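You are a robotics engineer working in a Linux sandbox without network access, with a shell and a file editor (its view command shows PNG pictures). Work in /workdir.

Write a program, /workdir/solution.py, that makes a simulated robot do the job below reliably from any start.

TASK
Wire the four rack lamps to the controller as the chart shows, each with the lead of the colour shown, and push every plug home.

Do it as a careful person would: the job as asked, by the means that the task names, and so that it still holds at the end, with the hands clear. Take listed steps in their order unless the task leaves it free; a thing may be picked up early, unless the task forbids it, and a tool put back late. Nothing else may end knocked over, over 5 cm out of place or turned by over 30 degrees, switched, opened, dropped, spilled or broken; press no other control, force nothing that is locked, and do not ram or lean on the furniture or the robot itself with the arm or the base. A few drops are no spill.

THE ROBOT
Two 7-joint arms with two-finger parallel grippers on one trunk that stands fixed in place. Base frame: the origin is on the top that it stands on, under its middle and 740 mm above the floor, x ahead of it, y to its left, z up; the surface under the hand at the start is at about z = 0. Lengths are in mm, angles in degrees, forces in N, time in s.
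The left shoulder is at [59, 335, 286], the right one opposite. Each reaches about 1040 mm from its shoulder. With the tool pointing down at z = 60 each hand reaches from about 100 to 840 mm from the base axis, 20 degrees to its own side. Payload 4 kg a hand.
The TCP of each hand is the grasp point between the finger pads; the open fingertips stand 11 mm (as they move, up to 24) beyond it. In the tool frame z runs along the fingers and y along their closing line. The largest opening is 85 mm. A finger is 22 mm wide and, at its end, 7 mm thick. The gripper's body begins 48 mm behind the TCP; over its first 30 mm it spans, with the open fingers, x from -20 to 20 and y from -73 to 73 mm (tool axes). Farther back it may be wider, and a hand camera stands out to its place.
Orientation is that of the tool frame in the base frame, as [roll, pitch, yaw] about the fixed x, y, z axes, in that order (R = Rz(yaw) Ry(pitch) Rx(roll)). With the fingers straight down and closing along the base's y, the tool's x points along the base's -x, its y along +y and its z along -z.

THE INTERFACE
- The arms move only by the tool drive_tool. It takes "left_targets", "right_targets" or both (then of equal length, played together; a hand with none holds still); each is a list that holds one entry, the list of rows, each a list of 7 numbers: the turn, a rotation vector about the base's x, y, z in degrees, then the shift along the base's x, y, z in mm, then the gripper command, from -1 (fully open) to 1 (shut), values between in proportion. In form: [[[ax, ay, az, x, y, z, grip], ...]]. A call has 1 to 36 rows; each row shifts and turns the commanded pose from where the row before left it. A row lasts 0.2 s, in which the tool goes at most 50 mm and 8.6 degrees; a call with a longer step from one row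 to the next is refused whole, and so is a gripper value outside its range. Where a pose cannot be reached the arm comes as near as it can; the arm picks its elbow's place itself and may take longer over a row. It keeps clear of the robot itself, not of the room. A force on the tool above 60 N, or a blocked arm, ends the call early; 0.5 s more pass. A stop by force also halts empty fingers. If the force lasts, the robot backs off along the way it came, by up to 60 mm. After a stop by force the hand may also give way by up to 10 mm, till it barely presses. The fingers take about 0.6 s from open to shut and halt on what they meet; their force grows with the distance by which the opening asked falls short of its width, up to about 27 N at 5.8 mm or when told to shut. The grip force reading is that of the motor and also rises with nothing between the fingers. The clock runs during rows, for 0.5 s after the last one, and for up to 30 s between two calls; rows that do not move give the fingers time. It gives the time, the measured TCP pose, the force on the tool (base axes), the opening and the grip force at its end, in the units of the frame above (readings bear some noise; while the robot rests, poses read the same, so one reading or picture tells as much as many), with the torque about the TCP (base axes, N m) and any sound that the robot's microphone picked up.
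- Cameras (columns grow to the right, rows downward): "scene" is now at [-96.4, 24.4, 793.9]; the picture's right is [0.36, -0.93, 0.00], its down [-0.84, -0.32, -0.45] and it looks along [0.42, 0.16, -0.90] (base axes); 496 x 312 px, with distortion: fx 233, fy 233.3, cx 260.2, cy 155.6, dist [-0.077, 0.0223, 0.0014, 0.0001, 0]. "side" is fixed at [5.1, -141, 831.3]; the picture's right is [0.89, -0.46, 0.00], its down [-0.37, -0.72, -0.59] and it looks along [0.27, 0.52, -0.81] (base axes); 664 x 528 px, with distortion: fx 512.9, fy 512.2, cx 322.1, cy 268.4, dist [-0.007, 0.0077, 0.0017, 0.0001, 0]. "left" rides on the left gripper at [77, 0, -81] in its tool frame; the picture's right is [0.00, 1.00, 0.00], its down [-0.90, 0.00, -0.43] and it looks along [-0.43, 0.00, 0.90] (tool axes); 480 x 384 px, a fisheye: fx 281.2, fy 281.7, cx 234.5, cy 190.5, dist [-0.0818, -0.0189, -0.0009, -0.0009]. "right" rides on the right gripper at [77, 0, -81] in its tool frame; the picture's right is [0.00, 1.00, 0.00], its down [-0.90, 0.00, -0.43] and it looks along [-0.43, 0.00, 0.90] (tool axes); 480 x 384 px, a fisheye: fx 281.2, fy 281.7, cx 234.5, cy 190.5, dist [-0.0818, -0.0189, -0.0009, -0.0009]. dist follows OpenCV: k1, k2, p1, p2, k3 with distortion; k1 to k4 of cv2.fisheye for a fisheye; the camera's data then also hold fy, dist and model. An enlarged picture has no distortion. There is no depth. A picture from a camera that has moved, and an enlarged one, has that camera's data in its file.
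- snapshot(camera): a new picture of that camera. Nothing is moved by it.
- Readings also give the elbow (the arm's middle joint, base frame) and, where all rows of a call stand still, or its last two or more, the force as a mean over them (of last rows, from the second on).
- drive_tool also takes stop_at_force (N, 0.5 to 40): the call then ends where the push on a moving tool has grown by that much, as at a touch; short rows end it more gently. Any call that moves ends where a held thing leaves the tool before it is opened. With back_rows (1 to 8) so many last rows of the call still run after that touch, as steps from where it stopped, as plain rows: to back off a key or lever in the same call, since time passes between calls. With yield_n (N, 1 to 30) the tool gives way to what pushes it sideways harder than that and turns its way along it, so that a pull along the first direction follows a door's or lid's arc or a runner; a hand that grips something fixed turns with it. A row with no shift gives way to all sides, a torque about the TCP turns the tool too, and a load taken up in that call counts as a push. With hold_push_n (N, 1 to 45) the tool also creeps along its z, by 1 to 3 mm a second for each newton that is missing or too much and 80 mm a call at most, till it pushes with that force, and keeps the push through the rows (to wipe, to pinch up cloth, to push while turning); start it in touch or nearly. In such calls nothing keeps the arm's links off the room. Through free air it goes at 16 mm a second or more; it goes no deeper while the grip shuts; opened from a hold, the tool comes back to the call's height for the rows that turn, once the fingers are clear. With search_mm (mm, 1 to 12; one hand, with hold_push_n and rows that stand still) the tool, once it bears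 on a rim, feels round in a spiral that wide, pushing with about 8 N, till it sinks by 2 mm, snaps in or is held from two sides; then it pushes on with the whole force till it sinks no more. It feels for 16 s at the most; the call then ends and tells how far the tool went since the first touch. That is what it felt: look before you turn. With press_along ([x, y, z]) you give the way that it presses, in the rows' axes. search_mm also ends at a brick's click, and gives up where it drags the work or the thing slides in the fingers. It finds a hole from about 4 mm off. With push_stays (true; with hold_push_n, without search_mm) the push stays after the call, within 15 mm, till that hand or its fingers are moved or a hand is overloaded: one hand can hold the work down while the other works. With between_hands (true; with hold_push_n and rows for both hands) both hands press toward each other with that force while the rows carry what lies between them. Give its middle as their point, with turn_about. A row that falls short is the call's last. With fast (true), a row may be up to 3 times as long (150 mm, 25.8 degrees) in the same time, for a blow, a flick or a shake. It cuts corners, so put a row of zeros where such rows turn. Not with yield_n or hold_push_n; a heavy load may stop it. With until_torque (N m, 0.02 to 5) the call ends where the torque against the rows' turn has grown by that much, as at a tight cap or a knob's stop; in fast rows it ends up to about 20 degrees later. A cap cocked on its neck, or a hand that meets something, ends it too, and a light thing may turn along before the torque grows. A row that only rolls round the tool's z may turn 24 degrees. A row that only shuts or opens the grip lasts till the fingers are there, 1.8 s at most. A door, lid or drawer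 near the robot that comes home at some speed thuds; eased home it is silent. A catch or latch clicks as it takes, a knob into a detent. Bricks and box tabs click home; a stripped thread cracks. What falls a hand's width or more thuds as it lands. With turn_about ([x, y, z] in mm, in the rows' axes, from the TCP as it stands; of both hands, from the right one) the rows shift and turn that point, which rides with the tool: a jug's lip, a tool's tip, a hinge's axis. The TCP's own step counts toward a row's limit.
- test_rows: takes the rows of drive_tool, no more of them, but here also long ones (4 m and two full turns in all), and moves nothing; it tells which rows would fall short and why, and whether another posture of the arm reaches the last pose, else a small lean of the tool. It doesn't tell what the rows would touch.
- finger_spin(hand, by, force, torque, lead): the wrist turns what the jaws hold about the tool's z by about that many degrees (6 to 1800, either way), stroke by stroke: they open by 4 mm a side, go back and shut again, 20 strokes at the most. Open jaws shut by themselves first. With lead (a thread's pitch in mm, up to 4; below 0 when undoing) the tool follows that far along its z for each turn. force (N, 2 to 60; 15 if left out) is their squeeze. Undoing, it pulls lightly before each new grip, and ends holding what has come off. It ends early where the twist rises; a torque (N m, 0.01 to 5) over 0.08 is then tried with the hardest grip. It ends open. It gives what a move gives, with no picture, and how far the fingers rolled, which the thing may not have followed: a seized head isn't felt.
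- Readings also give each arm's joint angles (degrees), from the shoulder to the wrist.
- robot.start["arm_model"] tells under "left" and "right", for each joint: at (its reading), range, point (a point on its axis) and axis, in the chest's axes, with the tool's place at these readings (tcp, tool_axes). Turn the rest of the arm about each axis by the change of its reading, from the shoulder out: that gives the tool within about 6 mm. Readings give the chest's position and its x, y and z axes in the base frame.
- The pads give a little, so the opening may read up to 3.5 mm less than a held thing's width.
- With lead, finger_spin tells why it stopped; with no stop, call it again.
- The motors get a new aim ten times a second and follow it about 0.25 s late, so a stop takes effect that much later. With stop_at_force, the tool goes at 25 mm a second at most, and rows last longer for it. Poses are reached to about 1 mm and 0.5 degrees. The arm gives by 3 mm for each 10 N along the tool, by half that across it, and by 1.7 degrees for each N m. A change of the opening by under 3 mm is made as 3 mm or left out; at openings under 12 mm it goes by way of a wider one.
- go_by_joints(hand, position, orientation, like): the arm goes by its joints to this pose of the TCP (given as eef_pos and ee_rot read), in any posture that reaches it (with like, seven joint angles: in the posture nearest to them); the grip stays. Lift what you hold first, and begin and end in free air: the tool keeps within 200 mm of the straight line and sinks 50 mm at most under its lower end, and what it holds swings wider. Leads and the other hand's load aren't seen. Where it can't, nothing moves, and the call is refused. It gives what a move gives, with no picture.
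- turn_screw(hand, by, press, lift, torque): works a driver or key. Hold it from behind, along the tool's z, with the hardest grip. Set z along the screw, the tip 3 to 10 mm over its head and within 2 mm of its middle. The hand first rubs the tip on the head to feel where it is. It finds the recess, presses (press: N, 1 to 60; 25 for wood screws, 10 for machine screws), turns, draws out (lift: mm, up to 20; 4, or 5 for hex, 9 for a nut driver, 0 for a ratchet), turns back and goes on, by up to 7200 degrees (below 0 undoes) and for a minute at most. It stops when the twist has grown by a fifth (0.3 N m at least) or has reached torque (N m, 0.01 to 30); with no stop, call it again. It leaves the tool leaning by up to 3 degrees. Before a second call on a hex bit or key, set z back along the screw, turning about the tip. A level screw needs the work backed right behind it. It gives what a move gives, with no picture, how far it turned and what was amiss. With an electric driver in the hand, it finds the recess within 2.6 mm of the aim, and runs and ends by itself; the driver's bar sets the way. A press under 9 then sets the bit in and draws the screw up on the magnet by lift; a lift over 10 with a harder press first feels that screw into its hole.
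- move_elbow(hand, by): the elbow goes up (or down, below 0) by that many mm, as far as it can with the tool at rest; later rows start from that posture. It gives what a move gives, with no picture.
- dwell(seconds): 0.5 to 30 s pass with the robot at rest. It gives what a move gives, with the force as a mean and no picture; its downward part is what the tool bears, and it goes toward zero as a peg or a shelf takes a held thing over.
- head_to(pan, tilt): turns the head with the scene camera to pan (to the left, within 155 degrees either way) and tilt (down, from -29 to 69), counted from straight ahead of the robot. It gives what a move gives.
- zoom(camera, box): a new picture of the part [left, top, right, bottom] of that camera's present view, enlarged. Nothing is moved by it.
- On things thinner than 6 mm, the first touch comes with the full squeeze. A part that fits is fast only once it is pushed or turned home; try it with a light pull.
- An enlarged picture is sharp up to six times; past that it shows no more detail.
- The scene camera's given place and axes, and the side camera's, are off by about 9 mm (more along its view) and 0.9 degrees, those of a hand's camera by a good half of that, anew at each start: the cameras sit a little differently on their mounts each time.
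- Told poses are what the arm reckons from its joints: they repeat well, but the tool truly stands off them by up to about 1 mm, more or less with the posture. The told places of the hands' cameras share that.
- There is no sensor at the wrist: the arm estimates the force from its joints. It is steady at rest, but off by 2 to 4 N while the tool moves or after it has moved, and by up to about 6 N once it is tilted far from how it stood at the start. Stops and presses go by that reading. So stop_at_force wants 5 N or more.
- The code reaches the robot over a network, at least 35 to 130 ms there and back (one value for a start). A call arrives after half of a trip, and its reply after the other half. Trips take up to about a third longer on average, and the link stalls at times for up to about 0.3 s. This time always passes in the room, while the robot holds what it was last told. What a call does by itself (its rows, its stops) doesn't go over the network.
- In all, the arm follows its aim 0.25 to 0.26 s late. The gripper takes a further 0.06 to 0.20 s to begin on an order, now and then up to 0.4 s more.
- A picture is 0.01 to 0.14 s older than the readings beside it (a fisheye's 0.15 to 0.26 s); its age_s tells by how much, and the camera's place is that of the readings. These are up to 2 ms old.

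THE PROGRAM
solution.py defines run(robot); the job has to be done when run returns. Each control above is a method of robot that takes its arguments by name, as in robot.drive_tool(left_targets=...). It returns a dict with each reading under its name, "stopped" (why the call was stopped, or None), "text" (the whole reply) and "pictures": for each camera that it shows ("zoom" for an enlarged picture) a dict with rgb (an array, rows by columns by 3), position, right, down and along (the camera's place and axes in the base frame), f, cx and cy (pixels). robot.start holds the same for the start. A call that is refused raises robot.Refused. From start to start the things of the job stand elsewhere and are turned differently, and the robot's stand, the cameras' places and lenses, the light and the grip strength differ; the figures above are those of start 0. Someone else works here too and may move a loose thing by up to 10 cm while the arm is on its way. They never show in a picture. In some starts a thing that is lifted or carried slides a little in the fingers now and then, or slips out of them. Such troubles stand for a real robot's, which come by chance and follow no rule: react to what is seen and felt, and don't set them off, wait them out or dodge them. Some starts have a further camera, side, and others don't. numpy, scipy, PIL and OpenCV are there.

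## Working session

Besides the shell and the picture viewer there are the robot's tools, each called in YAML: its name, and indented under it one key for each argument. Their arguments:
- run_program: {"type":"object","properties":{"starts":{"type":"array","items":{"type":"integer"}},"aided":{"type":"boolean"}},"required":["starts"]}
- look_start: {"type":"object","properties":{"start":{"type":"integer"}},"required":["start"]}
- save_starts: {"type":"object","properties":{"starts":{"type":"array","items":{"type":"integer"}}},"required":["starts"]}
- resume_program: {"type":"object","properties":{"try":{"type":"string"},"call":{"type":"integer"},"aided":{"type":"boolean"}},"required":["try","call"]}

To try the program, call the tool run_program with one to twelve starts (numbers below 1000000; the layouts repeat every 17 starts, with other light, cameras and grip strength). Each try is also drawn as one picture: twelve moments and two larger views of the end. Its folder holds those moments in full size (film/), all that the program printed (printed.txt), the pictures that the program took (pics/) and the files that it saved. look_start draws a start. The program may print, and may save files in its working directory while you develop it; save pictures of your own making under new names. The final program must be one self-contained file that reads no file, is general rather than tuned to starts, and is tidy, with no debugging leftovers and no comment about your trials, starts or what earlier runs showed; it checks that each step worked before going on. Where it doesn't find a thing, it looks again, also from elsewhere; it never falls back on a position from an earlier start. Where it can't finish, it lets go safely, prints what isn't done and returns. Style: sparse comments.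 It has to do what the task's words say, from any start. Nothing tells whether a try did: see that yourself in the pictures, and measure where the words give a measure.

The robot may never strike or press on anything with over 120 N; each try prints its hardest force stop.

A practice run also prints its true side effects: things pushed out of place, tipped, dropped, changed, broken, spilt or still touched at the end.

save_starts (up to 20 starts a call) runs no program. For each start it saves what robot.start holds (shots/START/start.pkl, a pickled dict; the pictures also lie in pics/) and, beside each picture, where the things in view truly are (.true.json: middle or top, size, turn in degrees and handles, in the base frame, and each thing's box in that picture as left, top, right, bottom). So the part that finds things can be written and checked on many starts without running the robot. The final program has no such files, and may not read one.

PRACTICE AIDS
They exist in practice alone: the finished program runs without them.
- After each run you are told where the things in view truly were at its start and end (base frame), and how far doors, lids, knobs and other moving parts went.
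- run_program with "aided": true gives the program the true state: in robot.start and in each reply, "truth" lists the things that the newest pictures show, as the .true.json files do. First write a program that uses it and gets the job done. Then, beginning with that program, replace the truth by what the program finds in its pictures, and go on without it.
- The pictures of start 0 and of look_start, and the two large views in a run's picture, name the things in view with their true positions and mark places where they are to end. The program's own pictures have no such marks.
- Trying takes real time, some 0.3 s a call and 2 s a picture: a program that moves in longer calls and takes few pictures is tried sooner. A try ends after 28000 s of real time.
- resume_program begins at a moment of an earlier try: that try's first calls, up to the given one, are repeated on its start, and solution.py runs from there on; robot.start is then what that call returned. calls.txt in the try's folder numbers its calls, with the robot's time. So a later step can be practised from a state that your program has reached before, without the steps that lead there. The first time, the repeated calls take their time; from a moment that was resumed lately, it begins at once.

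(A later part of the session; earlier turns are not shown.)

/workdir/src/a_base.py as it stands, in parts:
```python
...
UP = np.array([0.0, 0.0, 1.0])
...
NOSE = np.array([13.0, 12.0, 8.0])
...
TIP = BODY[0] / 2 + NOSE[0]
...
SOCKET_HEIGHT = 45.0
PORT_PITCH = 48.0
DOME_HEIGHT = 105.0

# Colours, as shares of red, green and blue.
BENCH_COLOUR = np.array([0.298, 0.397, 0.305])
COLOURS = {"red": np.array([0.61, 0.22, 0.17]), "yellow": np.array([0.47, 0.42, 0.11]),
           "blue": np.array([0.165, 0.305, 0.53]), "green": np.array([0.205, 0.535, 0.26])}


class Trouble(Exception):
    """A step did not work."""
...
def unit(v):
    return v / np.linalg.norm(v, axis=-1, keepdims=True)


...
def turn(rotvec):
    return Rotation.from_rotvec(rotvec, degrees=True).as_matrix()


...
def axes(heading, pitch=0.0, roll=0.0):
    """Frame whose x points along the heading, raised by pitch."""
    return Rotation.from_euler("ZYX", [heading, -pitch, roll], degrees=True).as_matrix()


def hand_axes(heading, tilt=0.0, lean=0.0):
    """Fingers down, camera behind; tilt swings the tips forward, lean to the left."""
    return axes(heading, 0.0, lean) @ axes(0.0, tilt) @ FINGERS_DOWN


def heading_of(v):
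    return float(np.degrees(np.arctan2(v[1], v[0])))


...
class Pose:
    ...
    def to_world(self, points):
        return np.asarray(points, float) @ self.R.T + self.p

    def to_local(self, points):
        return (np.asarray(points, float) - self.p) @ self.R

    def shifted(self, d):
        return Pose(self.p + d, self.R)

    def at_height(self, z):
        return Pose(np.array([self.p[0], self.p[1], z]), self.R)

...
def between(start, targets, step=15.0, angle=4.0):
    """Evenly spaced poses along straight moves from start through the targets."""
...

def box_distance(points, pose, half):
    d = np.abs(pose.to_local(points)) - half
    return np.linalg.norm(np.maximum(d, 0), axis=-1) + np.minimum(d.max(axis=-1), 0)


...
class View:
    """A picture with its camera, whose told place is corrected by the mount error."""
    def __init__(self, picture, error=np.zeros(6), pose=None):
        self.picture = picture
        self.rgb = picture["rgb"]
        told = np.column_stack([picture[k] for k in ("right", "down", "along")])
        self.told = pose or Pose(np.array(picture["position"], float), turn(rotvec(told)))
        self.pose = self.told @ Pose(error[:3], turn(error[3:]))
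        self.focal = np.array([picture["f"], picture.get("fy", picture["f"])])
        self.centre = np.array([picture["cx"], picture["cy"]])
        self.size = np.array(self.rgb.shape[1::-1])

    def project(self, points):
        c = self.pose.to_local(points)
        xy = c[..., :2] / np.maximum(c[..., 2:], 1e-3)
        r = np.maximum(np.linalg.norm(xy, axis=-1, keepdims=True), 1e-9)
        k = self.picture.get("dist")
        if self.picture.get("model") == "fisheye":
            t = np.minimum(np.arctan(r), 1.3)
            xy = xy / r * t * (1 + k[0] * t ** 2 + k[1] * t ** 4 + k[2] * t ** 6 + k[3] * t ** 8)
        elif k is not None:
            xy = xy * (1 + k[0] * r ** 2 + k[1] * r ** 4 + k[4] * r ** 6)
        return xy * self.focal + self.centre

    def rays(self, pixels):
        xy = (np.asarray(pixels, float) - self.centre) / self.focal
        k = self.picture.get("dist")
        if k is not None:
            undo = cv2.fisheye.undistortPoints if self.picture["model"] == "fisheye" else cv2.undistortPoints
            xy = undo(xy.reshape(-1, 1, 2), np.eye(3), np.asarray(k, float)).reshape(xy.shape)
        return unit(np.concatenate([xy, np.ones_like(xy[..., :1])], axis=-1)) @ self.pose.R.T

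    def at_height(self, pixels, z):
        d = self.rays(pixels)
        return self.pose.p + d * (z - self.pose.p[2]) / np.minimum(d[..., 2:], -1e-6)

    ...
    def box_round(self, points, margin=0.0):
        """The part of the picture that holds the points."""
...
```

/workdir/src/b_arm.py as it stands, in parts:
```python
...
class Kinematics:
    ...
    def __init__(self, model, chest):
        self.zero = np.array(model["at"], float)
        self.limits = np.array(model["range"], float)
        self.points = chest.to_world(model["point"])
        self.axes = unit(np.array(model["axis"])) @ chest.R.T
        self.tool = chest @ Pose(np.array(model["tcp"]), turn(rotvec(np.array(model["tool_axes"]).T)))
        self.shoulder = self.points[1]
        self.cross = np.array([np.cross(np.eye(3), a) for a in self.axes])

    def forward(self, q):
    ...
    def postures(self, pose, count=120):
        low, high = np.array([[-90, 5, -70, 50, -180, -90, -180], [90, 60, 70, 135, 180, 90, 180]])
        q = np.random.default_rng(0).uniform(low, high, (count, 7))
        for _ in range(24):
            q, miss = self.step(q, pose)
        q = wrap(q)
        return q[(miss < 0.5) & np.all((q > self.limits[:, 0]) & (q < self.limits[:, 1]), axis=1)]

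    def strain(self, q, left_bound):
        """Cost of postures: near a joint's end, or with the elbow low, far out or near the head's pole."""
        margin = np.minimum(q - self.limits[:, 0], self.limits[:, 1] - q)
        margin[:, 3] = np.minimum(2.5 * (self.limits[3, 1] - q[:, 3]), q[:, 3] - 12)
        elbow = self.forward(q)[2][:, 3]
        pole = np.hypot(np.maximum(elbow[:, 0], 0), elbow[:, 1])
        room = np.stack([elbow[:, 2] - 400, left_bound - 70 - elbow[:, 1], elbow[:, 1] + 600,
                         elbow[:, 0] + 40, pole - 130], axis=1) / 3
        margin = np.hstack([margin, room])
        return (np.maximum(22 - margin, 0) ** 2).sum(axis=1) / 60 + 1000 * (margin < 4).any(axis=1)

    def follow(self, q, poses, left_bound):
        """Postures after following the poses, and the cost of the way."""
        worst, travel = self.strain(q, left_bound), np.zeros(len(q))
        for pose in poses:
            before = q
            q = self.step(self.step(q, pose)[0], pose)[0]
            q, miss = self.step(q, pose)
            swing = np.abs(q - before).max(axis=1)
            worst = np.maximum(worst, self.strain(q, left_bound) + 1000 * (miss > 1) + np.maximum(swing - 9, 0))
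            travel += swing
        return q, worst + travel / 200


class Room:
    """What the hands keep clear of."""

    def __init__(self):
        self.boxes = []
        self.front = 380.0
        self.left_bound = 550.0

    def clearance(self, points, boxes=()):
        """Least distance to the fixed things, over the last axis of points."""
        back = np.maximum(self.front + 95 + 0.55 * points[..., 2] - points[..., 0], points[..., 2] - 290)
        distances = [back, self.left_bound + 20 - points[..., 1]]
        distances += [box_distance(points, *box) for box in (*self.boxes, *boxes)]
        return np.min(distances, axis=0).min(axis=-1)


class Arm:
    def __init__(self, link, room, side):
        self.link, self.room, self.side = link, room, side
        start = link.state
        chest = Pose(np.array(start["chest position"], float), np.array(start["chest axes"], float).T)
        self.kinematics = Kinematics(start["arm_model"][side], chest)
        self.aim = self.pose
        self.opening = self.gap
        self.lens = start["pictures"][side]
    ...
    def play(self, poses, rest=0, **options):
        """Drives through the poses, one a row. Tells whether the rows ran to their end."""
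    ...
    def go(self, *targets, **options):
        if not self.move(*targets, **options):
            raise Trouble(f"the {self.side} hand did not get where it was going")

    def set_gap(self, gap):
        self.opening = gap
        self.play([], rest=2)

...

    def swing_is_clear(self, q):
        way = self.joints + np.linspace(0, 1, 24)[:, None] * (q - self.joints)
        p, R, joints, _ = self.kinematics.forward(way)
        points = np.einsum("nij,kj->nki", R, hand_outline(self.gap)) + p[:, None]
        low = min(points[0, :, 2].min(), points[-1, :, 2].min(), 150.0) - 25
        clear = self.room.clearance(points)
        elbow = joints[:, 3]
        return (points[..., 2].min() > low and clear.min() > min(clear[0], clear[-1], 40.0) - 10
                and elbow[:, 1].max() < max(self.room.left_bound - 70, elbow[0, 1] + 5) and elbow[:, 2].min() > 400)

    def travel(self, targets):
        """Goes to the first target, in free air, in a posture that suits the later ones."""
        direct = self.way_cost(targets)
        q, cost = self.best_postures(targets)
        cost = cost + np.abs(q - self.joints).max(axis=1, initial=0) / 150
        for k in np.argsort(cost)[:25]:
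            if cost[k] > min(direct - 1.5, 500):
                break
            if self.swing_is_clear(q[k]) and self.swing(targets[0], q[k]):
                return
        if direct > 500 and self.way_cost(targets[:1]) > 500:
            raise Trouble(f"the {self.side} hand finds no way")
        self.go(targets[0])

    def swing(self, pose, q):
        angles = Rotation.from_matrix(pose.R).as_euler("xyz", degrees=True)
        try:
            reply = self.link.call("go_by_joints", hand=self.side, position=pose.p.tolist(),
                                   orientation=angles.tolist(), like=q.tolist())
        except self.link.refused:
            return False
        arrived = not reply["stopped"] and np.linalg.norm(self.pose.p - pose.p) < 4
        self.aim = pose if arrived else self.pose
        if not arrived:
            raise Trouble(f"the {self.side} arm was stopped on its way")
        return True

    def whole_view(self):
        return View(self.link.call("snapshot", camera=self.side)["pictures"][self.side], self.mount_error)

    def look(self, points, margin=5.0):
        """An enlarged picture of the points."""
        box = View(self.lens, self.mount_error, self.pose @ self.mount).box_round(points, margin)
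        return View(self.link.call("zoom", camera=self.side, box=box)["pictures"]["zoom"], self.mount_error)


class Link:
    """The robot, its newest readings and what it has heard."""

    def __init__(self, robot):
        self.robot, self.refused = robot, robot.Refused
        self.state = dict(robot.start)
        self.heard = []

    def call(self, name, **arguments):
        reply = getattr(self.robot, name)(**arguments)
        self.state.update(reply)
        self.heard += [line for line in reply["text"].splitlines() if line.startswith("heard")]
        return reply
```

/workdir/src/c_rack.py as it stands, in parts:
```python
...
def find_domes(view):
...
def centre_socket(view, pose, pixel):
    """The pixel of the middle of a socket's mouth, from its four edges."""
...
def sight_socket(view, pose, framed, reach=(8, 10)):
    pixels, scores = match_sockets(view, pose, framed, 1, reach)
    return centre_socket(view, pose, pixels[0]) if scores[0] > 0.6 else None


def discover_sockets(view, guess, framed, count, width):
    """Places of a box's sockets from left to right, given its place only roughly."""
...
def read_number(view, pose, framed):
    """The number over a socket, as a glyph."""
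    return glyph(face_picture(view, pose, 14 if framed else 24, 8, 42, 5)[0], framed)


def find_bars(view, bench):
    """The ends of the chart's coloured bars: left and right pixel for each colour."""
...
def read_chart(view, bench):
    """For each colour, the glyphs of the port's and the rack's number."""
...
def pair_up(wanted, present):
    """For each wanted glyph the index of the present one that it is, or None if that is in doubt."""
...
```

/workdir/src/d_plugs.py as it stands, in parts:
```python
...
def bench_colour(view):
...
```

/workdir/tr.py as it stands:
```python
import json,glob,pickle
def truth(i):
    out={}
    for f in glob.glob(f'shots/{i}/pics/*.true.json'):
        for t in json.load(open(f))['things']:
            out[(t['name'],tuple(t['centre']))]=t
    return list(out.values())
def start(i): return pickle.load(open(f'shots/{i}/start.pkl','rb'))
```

View /workdir/v/m.png

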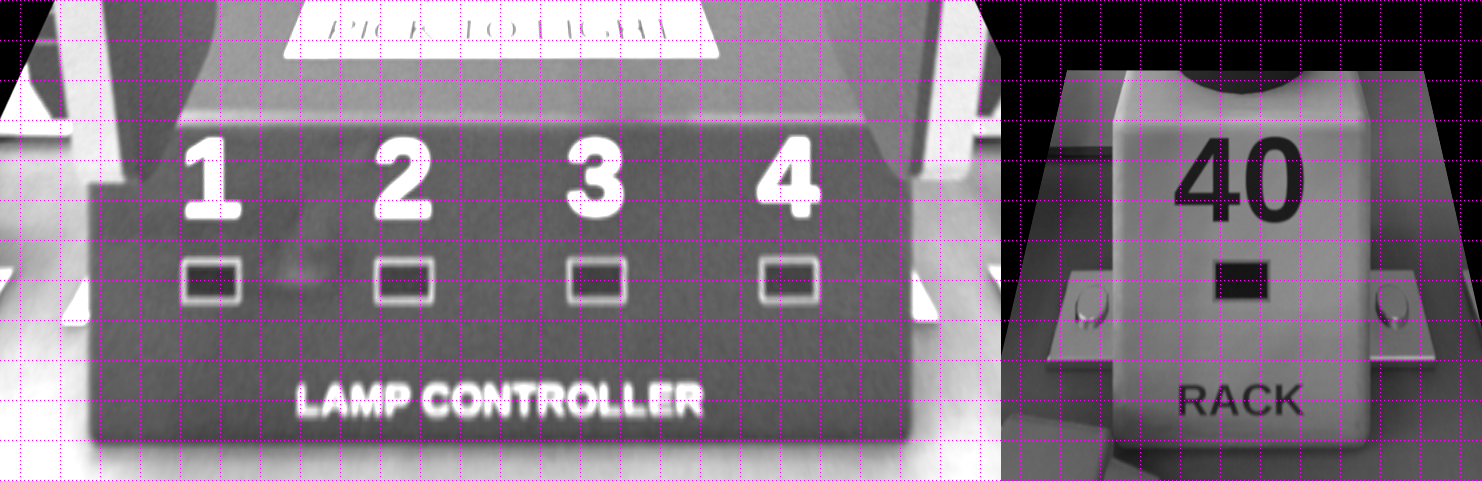

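```bash
cd /workdir && python3 -c "
from tr import *
s=start(3); print(s['arm_model']['left']['range']); print([k for k in s])
" && grep -h -E "heard|stopped|Stopped" -r runs/00[56]*/printed.txt | head; head -c 1500 runs/006_start7/calls.txt; grep -h REFUSED runs/007*/printed.txt | head -3;  grep -h "\['" runs/007*/printed.txt | cut -c1-330 | head -5
```

```text
[[-175.0, 175.0], [-126.0, 126.0], [-175.0, 175.0], [2.0, 145.0], [-175.0, 175.0], [-117.0, 117.0], [-175.0, 175.0]]
['stopped', 'text', 'clock', 'left_eef_pos', 'left_ee_rot', 'left_force', 'left_wrist_torque', 'left_finger_gap', 'left_finger_force', 'left_joint angles', 'left_elbow', 'right_eef_pos', 'right_ee_rot', 'right_force', 'right_wrist_torque', 'right_finger_gap', 'right_finger_force', 'right_joint angles', 'right_elbow', 'chest position', 'chest axes', 'head pan, tilt', 'pictures', 'arm_model']
go [300 -20  15] right 8.2 [299.8, -19.4, 23.2] [-180.0, -0.1, 179.9] F [1.2, 0.8, -0.8] T [-0.25, 0.32, 0.28] gap 33.7 0.1 ['stopped in row 13 (right hand): the force on the tool changed by as much as was asked; the']
go [300 -20  15] right 12.0 [299.9, -20.4, 24.1] [-180.0, -0.1, -179.6] F [1.1, -1.2, -0.6] T [0.13, 0.33, 0.15] gap 16.4 0.0 ['stopped in row 10 (right hand): the force on the tool changed by as much as was asked; the']
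go [404.8 -19.2  68.3] right 29.6 [392.3, -19.5, 65.6] [180.0, 7.9, -180.0] F [-1.3, 0.0, -3.4] T [-0.05, -0.05, 0.24] gap 15.1 27.0 ['stopped in row 8 (right hand): the force on the tool changed by as much as was asked; the ']
go [404.8 -19.2  60.3] right 34.7 [389.7, -18.6, 60.1] [-179.9, 7.9, -179.9] F [-0.7, 0.4, -1.2] T [0.06, 0.11, 0.12] gap 15.1 26.6 ['stopped in row 9 (right hand): the force on the tool changed by as much as was asked; the ']
go [404.8 -15.2  64.3] right 39.5 [389.7, -14.7, 63.6] [180.0, 7.9, 179.9] F [0.7, -0.3, -1.5] T [0.01, 0.2, 0.13] gap 14.8 26.9 ['stopped in row 9 (right hand): the force on the tool changed by as much as was asked; the ']
go [404.8 -19.2  66.8] right 44.5 [393.7, -19.3, 65.8] [180.0, 8.0, -179.9] F [0.1, 1.5, -2.5] T [-0.25, 0.16, 0.22] gap 14.8 27.1 ['stopped in row 9 (right hand): the force on the tool changed by as much as was asked; the ']
go [404.8 -19.2  61.8] right 49.6 [389.7, -18.9, 61.7] [-179.9, 7.6, -179.9] F [2.2, 1.1, -0.4] T [-0.13, 0.51, 0.17] gap 14.8 27.0 ['stopped in row 8 (right hand): the force on the tool changed by as much as was asked; the ']
go [404.8 -16.7  64.3] right 54.2 [389.5, -16.1, 64.1] [-179.8, 7.6, -179.9] F [0.4, 1.3, -0.7] T [-0.24, 0.03, 0.19] gap 14.8 26.8 ['stopped in row 7 (right hand): the force on the tool changed by as much as was asked; the ']
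go [404.8 -21.7  64.3] right 58.8 [389.7, -21.8, 63.4] [-179.8, 8.1, 179.7] F [1.0, -0.3, -0.4] T [0.16, 0.23, 0.24] gap 14.8 26.6 ['stopped in row 8 (right hand): the force on the tool changed by as much as was asked; the ']
go [404.8 -19.2  65.6] right 63.9 [393.9, -19.2, 66.1] [-179.8, 7.8, -179.6] F [-0.4, 1.5, 0.4] T [-0.18, 0.11, 0.22] gap 14.8 26.9 ['stopped in row 10 (right hand): the force on the tool changed by as much as was asked; the']
1 1.6 s drive_tool
2 5.0 s drive_tool
3 8.2 s drive_tool
4 9.4 s drive_tool
5 12.0 s drive_tool
6 13.4 s drive_tool
7 17.0 s drive_tool
8 18.8 s drive_tool
9 20.2 s drive_tool
10 20.3 s zoom
11 21.4 s drive_tool
12 24.9 s drive_tool
13 26.1 s drive_tool
14 26.2 s zoom
15 27.4 s drive_tool
16 29.6 s drive_tool
17 29.7 s zoom
18 31.1 s drive_tool
19 32.3 s drive_tool
20 34.7 s drive_tool
21 34.8 s zoom
22 36.0 s drive_tool
23 37.2 s drive_tool
24 39.5 s drive_tool
25 39.6 s zoom
26 40.9 s drive_tool
27 42.1 s drive_tool
28 44.5 s drive_tool
29 44.6 s zoom
30 46.2 s drive_tool
31 47.5 s drive_tool
32 49.6 s drive_tool
33 49.7 s zoom
34 50.9 s drive_tool
35 52.1 s drive_tool
36 54.2 s drive_tool
37 54.2 s zoom
38 55.5 s drive_tool
39 56.6 s drive_tool
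40 58.8 s drive_tool
41 58.9 s zoom
42 60.1 s drive_tool
43 61.3 s drive_tool
44 63.9 s drive_tool
45 64.0 s zoom
46 65.6 s drive_tool
47 66.8 s drive_tool
48 69.0 s drive_tool
49 69.1 s zoom
50 70.3 s drive_tool
51 71.5 s drive_tool
52 73.7 s drive_tool
53 73.8 s zoom
54 75.2 s drive_tool
55 76.4 s drive_tool
56 78.8 s drive_tool
57 78.8 s zoom
58 80.3 s drive_tool
59 81.5 s drive_tool
60 82.6 s drive_tool
61 83.8 s drive_tool
62 85.0 s drive_tool
63 86.2 s drive_tool
64 87.4 s drive_tool
65 88.6 s drive_tool
66 89.8 s drive_tool
67 91.0 s drive_tool
68 92.2 s drive_tool
69 93.4 s drive_tool
70 94.6 s drive_tool
71 95.8 s drive_tool
72 97.0 s drive_tool
73 98.1 s drive_tool
74 99.3 s drive_tool
75 100.5 s drive_tool
76 101.7 s driv
```

```bash
cd /workdir && mkdir -p old && mv src/x_survey.py old/ && python3 - <<'EOF'
s=open('src/b_arm.py').read()
a=s.index("    def strain(self"); b=s.index("    def follow(self")
s=s[:a]+'''    def strain(self, q, left_bound):
        """Cost of postures: near a joint's end, or with the elbow swung aside, far out or near the head's pole."""
        margin = np.minimum(q - self.limits[:, 0], self.limits[:, 1] - q)
        margin[:, 3] = np.minimum(2.5 * (self.limits[3, 1] - q[:, 3]), q[:, 3] - 12)
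        joints = self.forward(q)[2]
        elbow = joints[:, 3]
        pole = np.hypot(np.maximum(elbow[:, 0], 0), elbow[:, 1])
        room = np.stack([elbow[:, 2] - 400, left_bound - 70 - elbow[:, 1], elbow[:, 1] + 600,
                         elbow[:, 0] + 40, pole - 130], axis=1) / 3
        margin = np.hstack([margin, room])
        aside = (unit(np.cross(joints[:, 5] - self.shoulder, UP)) * (elbow - self.shoulder)).sum(axis=1)
        return (np.maximum(22 - margin, 0) ** 2).sum(axis=1) / 60 + (aside / 170) ** 2 + NO_WAY * (margin < 4).any(axis=1)

'''+s[b:]
s=s.replace("+ 1000 * (miss > 1)","+ NO_WAY * (miss > 1)")
a=s.index("class Room:"); b=s.index("class Arm:")
s=s[:a]+'''class Room:
    """What the hands keep clear of: the boxes, the chart behind them and the wall at the bench's left end."""

    def __init__(self):
        self.boxes = []
        self.front = 380.0
        self.left_bound = 550.0

    def clearance(self, points, boxes=()):
        """Least distance to the fixed things, over the last axis of points."""
        back = np.maximum(self.front + 75 + 0.55 * points[..., 2] - points[..., 0], points[..., 2] - 290)
        distances = [back, self.left_bound + 20 - points[..., 1]]
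        distances += [box_distance(points, *box) for box in (*self.boxes, *boxes)]
        return np.min(distances, axis=0).min(axis=-1)


'''+s[b:]
a=s.index("    def set_gap("); b=s.index("    def swing_is_clear")
s=s[:a]+'''    def settle(self, target):
        """Comes to rest right at the target, in free air."""
        self.go(target, rest=2)
        self.aim = self.pose
        if np.linalg.norm(self.aim.p - target.p) > 0.5:
            self.go(target, rest=2)

    def set_gap(self, gap):
        self.opening = gap
        self.play([], rest=2)

    def spans(self, targets):
        """A quick test of the wrist's distance from the shoulder."""
        wrists = np.array([t.to_world(self.kinematics.wrist) for t in targets])
        distance = np.linalg.norm(wrists - self.kinematics.shoulder, axis=1)
        return distance.min() > 248 and distance.max() < 728

    def way_cost(self, targets):
        """Cost of following the targets from the present posture."""
        poses = between(self.aim, targets, 25.0, 6.0)
        return float(self.kinematics.follow(self.joints[None], poses, self.room.left_bound)[1][0])

    def best_postures(self, targets):
        """Postures at the first target with the cost of going on through the others."""
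        q = self.kinematics.postures(targets[0]) if self.spans(targets) else np.zeros((0, 7))
        if not len(q):
            return q, np.zeros(0)
        return q, self.kinematics.follow(q, between(targets[0], targets[1:], 25.0, 6.0), self.room.left_bound)[1]

    def least_cost(self, targets):
        return float(self.best_postures(targets)[1].min(initial=NO_WAY))

'''+s[b:]
s=s.replace("        self.shoulder = self.points[1]\n","        self.shoulder = self.points[1]\n        self.wrist = self.tool.to_local(self.points[5])\n")
a=s.index("    def travel("); b=s.index("    def swing(")
s=s[:a]+'''    def rise(self):
        """Draws the fingers out along their length and goes up to where the hand can travel."""
        if self.aim.p[2] < TRAVEL_HEIGHT - 1:
            out = self.aim.shifted(-self.aim.R[:, 2] * np.clip(110 - self.aim.p[2], 0, 50))
            self.go(out, out.at_height(TRAVEL_HEIGHT))

    def travel(self, targets):
        """Goes over the first target and down to it, in a posture that suits the later ones."""
        self.rise()
        targets = [targets[0].at_height(max(targets[0].p[2], TRAVEL_HEIGHT)), *targets]
        direct = self.way_cost(targets)
        q, cost = self.best_postures(targets)
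        cost = cost + np.abs(q - self.joints).max(axis=1, initial=0) / 120
        for k in np.argsort(cost)[:25]:
            if cost[k] > min(direct - 2, NO_WAY / 2):
                break
            if self.swing_is_clear(q[k]) and self.swing(targets[0], q[k]):
                break
        if self.way_cost(targets[:2]) > NO_WAY / 2:
            raise Trouble(f"the {self.side} hand finds no way")
        self.go(*targets[:2])

    def park(self, place):
        self.rise()
        poses = [Pose(place, hand_axes(heading)) for heading in range(-150, 180, 30)]
        costs = [self.way_cost([pose]) for pose in poses]
        self.travel([poses[np.argmin(costs) if min(costs) < NO_WAY / 2 else len(poses) // 2]])

'''+s[b:]
a=s.index("    def whole_view("); b=s.index("class Link:")
s=s[:a]+'''    def look(self, points, margin=5.0):
        """An enlarged picture of the points."""
        box = View(self.lens, self.mount_error, self.pose @ self.mount).box_round(points, margin)
        return View(self.link.call("zoom", camera=self.side, box=box)["pictures"]["zoom"], self.mount_error)


class Head:
    def __init__(self, link):
        self.link = link
        self.picture = link.state["pictures"]["scene"]
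        self.mount_error = np.zeros(6)

    @property
    def view(self):
        return View(self.picture, self.mount_error)

    def turn_to(self, pan, tilt):
        self.link.call("head_to", pan=float(pan), tilt=float(tilt))
        self.picture = self.link.call("snapshot", camera="scene")["pictures"]["scene"]

    def look(self, points, margin=2.0):
        box = self.view.box_round(points, margin)
        return View(self.link.call("zoom", camera="scene", box=box)["pictures"]["zoom"], self.mount_error)


'''+s[b:]
open('src/b_arm.py','w').write(s)
s=open('src/a_base.py').read()
s=s.replace("DOME_HEIGHT = 105.0\n","""DOME_HEIGHT = 105.0
BOX_HEIGHT, LAMP_WIDTH, CONTROLLER_WIDTH = 86.0, 64.0, 206.0

TRAVEL_HEIGHT = 190.0
CARRY_HEIGHT = 75.0
NO_WAY = 1000.0
""")
s=s.replace('''def box_distance(''','''def box_corners(pose, half):
    return pose.to_world(np.array(list(itertools.product((-1, 1), repeat=3))) * half)


def box_distance(''')
open('src/a_base.py','w').write(s)
s=open('src/c_rack.py').read()
s=s.replace("14 if framed else 24, 8, 42, 5)","14 if framed else 24, 9, 41, 5)")
open('src/c_rack.py','w').write(s)
EOF
cat > src/e_survey.py <<'EOF'
# ---------------------------------------------------------------- survey

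@dataclass(eq=False)
class Box:
    """A lamp or the controller; its frame lies between its sockets."""
    name: str
    pose: Pose
    count: int
    measured: bool = False


@dataclass(eq=False)
class Socket:
    box: Box
    index: int
    colour: str = ""
    number: np.ndarray = None
    plugged: bool = False

    @property
    def framed(self):
        return self.box.count > 1

    @property
    def pose(self):
        return self.box.pose.shifted(self.box.pose.R[:, 1] * PORT_PITCH * ((self.box.count - 1) / 2 - self.index))

    @property
    def home(self):
        """The pose of a plug that is pushed home."""
        return self.plug_at(NOSE[0])

    def plug_at(self, depth):
        return self.pose.shifted(self.pose.R[:, 0] * (depth - TIP))

    def __str__(self):
        return f"port {self.index + 1} from the left" if self.framed else self.box.name


class Station:
    """The robot and the row of boxes: finds the sockets, calibrates the cameras on them and reads the chart."""

    # Heading, tilt, and how far the TCP stands back from a box, aside and above it.
    LOOKS = [(0, 10, 70, 0, 130), (0, 8, 40, 0, 75), (45, 5, 55, 0, 90), (20, 30, 40, 0, 60), (-25, 5, 45, 0, 85),
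             (0, 8, 40, 50, 90), (0, 8, 40, -50, 90)]

    def __init__(self, robot):
        self.link, self.room = Link(robot), Room()
        self.head = Head(self.link)
        self.arms = [Arm(self.link, self.room, side) for side in ("left", "right")]
        self.boxes, self.sockets, self.sightings = [], [], []
        self.middle = 100.0
        self.bench = {}
        self.working = list(self.arms)

    def use(self, arm=None):
        """Parks every other arm."""
        for other in self.working:
            if other is not arm:
                y = max(430, self.middle + 330) if other.side == "left" else -430
                other.park(np.array([460.0, y, 390.0]))
        self.working = [arm] if arm else []

    def face_bench(self):
        self.head.turn_to(0.7 * heading_of([450, self.middle]), 58)

    def survey(self):
        self.find_row()
        for arm in self.arms:
            self.measure_side(arm)
        for box, arm in itertools.product(self.boxes, self.arms):
            if not box.measured:
                self.inspect(arm, box, self.LOOKS[:3])
        if not all(box.measured for box in self.boxes):
            raise Trouble("not every socket was found")
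        self.sightings = [(arm, picture, s, centre_socket(View(picture, arm.mount_error), s.pose, pixel))
                          for arm, picture, s, pixel in self.sightings]
        self.adjust()
        self.fill_room(0.0)
        self.use()
        self.calibrate_head()
        self.assign_colours()

    def find_row(self):
        domes = find_domes(self.head.view)
        for pan, tilt in ((10, 56), (30, 56), (-15, 56), (10, 42)):
            if len(domes) != 4:
                self.use()
                self.head.turn_to(pan, tilt)
                domes = find_domes(self.head.view)
        if len(domes) != 4:
            raise Trouble("the four lamps were not found")
        domes = np.array(sorted(domes, key=lambda p: -p[1]))
        R = axes(heading_of(domes[0] - domes[3]) - 90)
        faces = [Pose(p - R[:, 0] * LAMP_WIDTH / 2, R).at_height(SOCKET_HEIGHT) for p in domes]
        self.boxes = [Box(f"lamp {k + 1} from the left", face, 1) for k, face in enumerate(faces)]
        self.boxes.insert(2, Box("the controller", Pose((faces[1].p + faces[2].p) / 2, R), 4))
        self.sockets = [Socket(box, k) for box in self.boxes for k in range(box.count)]
        self.fill_room(20.0)

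    def fill_room(self, doubt):
        room, row = self.room, self.boxes[2].pose.at_height(0)
        self.middle = row.p[1]
        room.front, room.left_bound, room.boxes = row.p[0] - doubt, max(550, self.boxes[0].pose.p[1] + 235), []
        for box in self.boxes:
            width = LAMP_WIDTH if box.count == 1 else CONTROLLER_WIDTH
            middle = box.pose.at_height(0).shifted(row.R[:, 0] * LAMP_WIDTH / 2)
            room.boxes.append((middle, np.array([LAMP_WIDTH / 2, width / 2, BOX_HEIGHT]) + doubt))
            if box.count == 1:
                room.boxes.append((middle, np.array([21.0, 21.0, DOME_HEIGHT + 25]) + doubt))
        beyond = self.boxes[-1].pose.at_height(0).shifted(row.R[:, 1] * -290)
        room.boxes.append((beyond, np.array([300.0, 200.0, 70.0])))

    def viewpoint(self, arm, box, look):
        heading, tilt, back, aside, up = look
        heading = box.pose.heading + (heading if arm.side == "left" else -heading)
        return Pose(box.pose.p + axes(heading) @ [-back, aside, up], hand_axes(heading, tilt))

    def measure_side(self, arm):
        """Calibrates the arm's camera on the innermost box that it reaches, and measures the boxes beyond."""
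        calibrated = False
        for box in self.boxes[2::-1] if arm.side == "left" else self.boxes[2:]:
            if calibrated:
                self.inspect(arm, box, self.LOOKS[:1]) and self.inspect(arm, box, self.LOOKS[1:2])
            elif arm.spans([self.viewpoint(arm, box, look) for look in self.LOOKS[:4]]):
                calibrated = self.inspect(arm, box, self.LOOKS[:5] if box.count > 1 else self.LOOKS) >= 4

    def inspect(self, arm, box, looks):
        """Sights a box's sockets from several places. Tells how many of the looks found them."""
        sockets, good = [s for s in self.sockets if s.box is box], 0
        for look in looks:
            target = self.viewpoint(arm, box, look)
            if arm.least_cost([target]) > NO_WAY / 2:
                continue
            self.use(arm)
            if np.linalg.norm(arm.aim.p - target.p) > 150 or arm.way_cost([target]) > 8:
                arm.travel([target])
            arm.go(target, rest=2)
            rough = not (box.measured and arm.mount_error.any())
            half = np.array([0, PORT_PITCH * (box.count - 1) / 2 + 30 + 25 * rough, 45 + 15 * rough])
            view = arm.look(box_corners(box.pose, half))
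            if rough:
                places = discover_sockets(view, box.pose, box.count > 1, box.count, half[1])
                pixels = [] if places is None else view.project(places)
            else:
                pixels = [sight_socket(view, s.pose, s.framed, (16, 22)) for s in sockets]
            seen = [(arm, view.picture, s, pixel) for s, pixel in zip(sockets, pixels) if pixel is not None]
            if seen:
                self.sightings += seen
                box.measured, good = True, good + 1
                self.adjust()
        return good

    def adjust(self):
        """Fits the boxes' places and the errors of both hand cameras to all sightings."""
        views = [View(picture) for _, picture, _, _ in self.sightings]
        guesses = np.array([box.pose.p[:2] for box in self.boxes])

        def misses(x):
            for arm, error in zip(self.arms, x[:12].reshape(2, 6)):
                arm.mount_error = error
            for box, place in zip(self.boxes, x[14:].reshape(-1, 2)):
                box.pose = Pose(np.r_[place, x[12]], axes(x[13]))
            known = [box.pose.p for box in self.boxes if box.measured]
            off_line = (known - np.mean(known, axis=0)) @ axes(x[13])[:, 0]
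            parts = [x[:12] / np.tile([4, 4, 9, 0.6, 0.6, 0.6], 2), [(x[12] - SOCKET_HEIGHT) / 0.3, x[13] / 5],
                     (x[14:] - guesses.ravel()) / 100, off_line]
            for view, (arm, _, socket, pixel) in zip(views, self.sightings):
                view.correct(arm.mount_error)
                depth = view.pose.to_local(socket.pose.p)[2]
                parts.append((view.project(socket.pose.p) - pixel) * depth / view.focal / 0.3)
            return np.concatenate(parts)

        start = np.r_[*(arm.mount_error for arm in self.arms), SOCKET_HEIGHT, self.boxes[2].pose.heading, guesses.ravel()]
        rough = optimize.least_squares(misses, start, max_nfev=5).x
        misses(optimize.least_squares(misses, rough, loss="soft_l1", f_scale=3.0, max_nfev=10).x)

    def calibrate_head(self):
        """Corrects the scene camera by the lamps' domes, whose places are now known."""
        self.face_bench()
        lamps = [box.pose for box in self.boxes if box.count == 1]
        domes = np.array([lamp.to_world([LAMP_WIDTH / 2, 0, DOME_HEIGHT - SOCKET_HEIGHT]) for lamp in lamps])
        view = self.head.look(np.vstack([domes + [0, 0, 60], domes - [250, 0, DOME_HEIGHT]]), 15)
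        self.bench["head"] = bench_colour(view)
        found = np.reshape(find_domes(view), (-1, 3))
        distance = np.linalg.norm(found[:, None] - domes, axis=2)
        good = distance.min(axis=1) < 60
        if good.sum() < 3:
            raise Trouble("the lamps are hidden from the head camera")
        pixels, places = view.project(found[good]), domes[distance.argmin(axis=1)[good]]

        def misses(error):
            view.correct(error)
            return np.r_[error / [7, 7, 14, 0.9, 0.9, 0.9], (view.at_height(pixels, DOME_HEIGHT) - places).ravel()]

        self.head.mount_error = optimize.least_squares(misses, np.zeros(6)).x

    def assign_colours(self):
        """Reads the chart and matches its numbers with those over the sockets."""
        groups = [[s for s in self.sockets if s.framed == framed] for framed in (True, False)]
        for socket in self.sockets:
            views = [View(picture, arm.mount_error) for arm, picture, s, _ in self.sightings if s is socket]
            glyphs = [g for g in (read_number(view, socket.pose, socket.framed) for view in views) if g is not None]
            socket.number = unit(np.median(glyphs, axis=0)) if glyphs else None
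        behind = self.boxes[2].pose.at_height(140) @ Pose(np.array([200.0, 0, 0]), np.eye(3))
        for pan, tilt in ((None, None), (0, 45), (20, 40), (-20, 40)):
            if pan is not None:
                self.head.turn_to(heading_of(behind.p) + pan, tilt)
            wide = self.head.look(box_corners(behind, [110, 340, 140]))
            bars = find_bars(wide, self.bench["head"])
            if len(bars) < len(COLOURS):
                continue
            ends = np.vstack([(bar - bar.mean(axis=0)) * 3.3 + bar.mean(axis=0) for bar in bars.values()])
            close = self.head.look(wide.pose.p + 900 * wide.rays(ends), 8)
            for rows in filter(None, (read_chart(view, self.bench["head"]) for view in (close, wide))):
                orders = [pair_up([words[k] for words in rows.values()], [s.number for s in group])
                          for k, group in enumerate(groups)]
                if all(orders):
                    for group, order in zip(groups, orders):
                        for colour, k in zip(rows, order):
                            group[k].colour = colour
                    return self.face_bench() if pan is not None else None
        raise Trouble("the chart could not be read")
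EOF
python3 - <<'EOF'
s=open('/workdir/src/a_base.py').read()
s=s.replace("        self.pose = self.told @ Pose(error[:3], turn(error[3:]))\n","        self.correct(error)\n")
s=s.replace('''    def project(self, points):''','''    def correct(self, error):
        self.pose = self.told @ Pose(error[:3], turn(error[3:]))

    def project(self, points):''')
open('/workdir/src/a_base.py','w').write(s)
EOF
```

```text
(no output)
```

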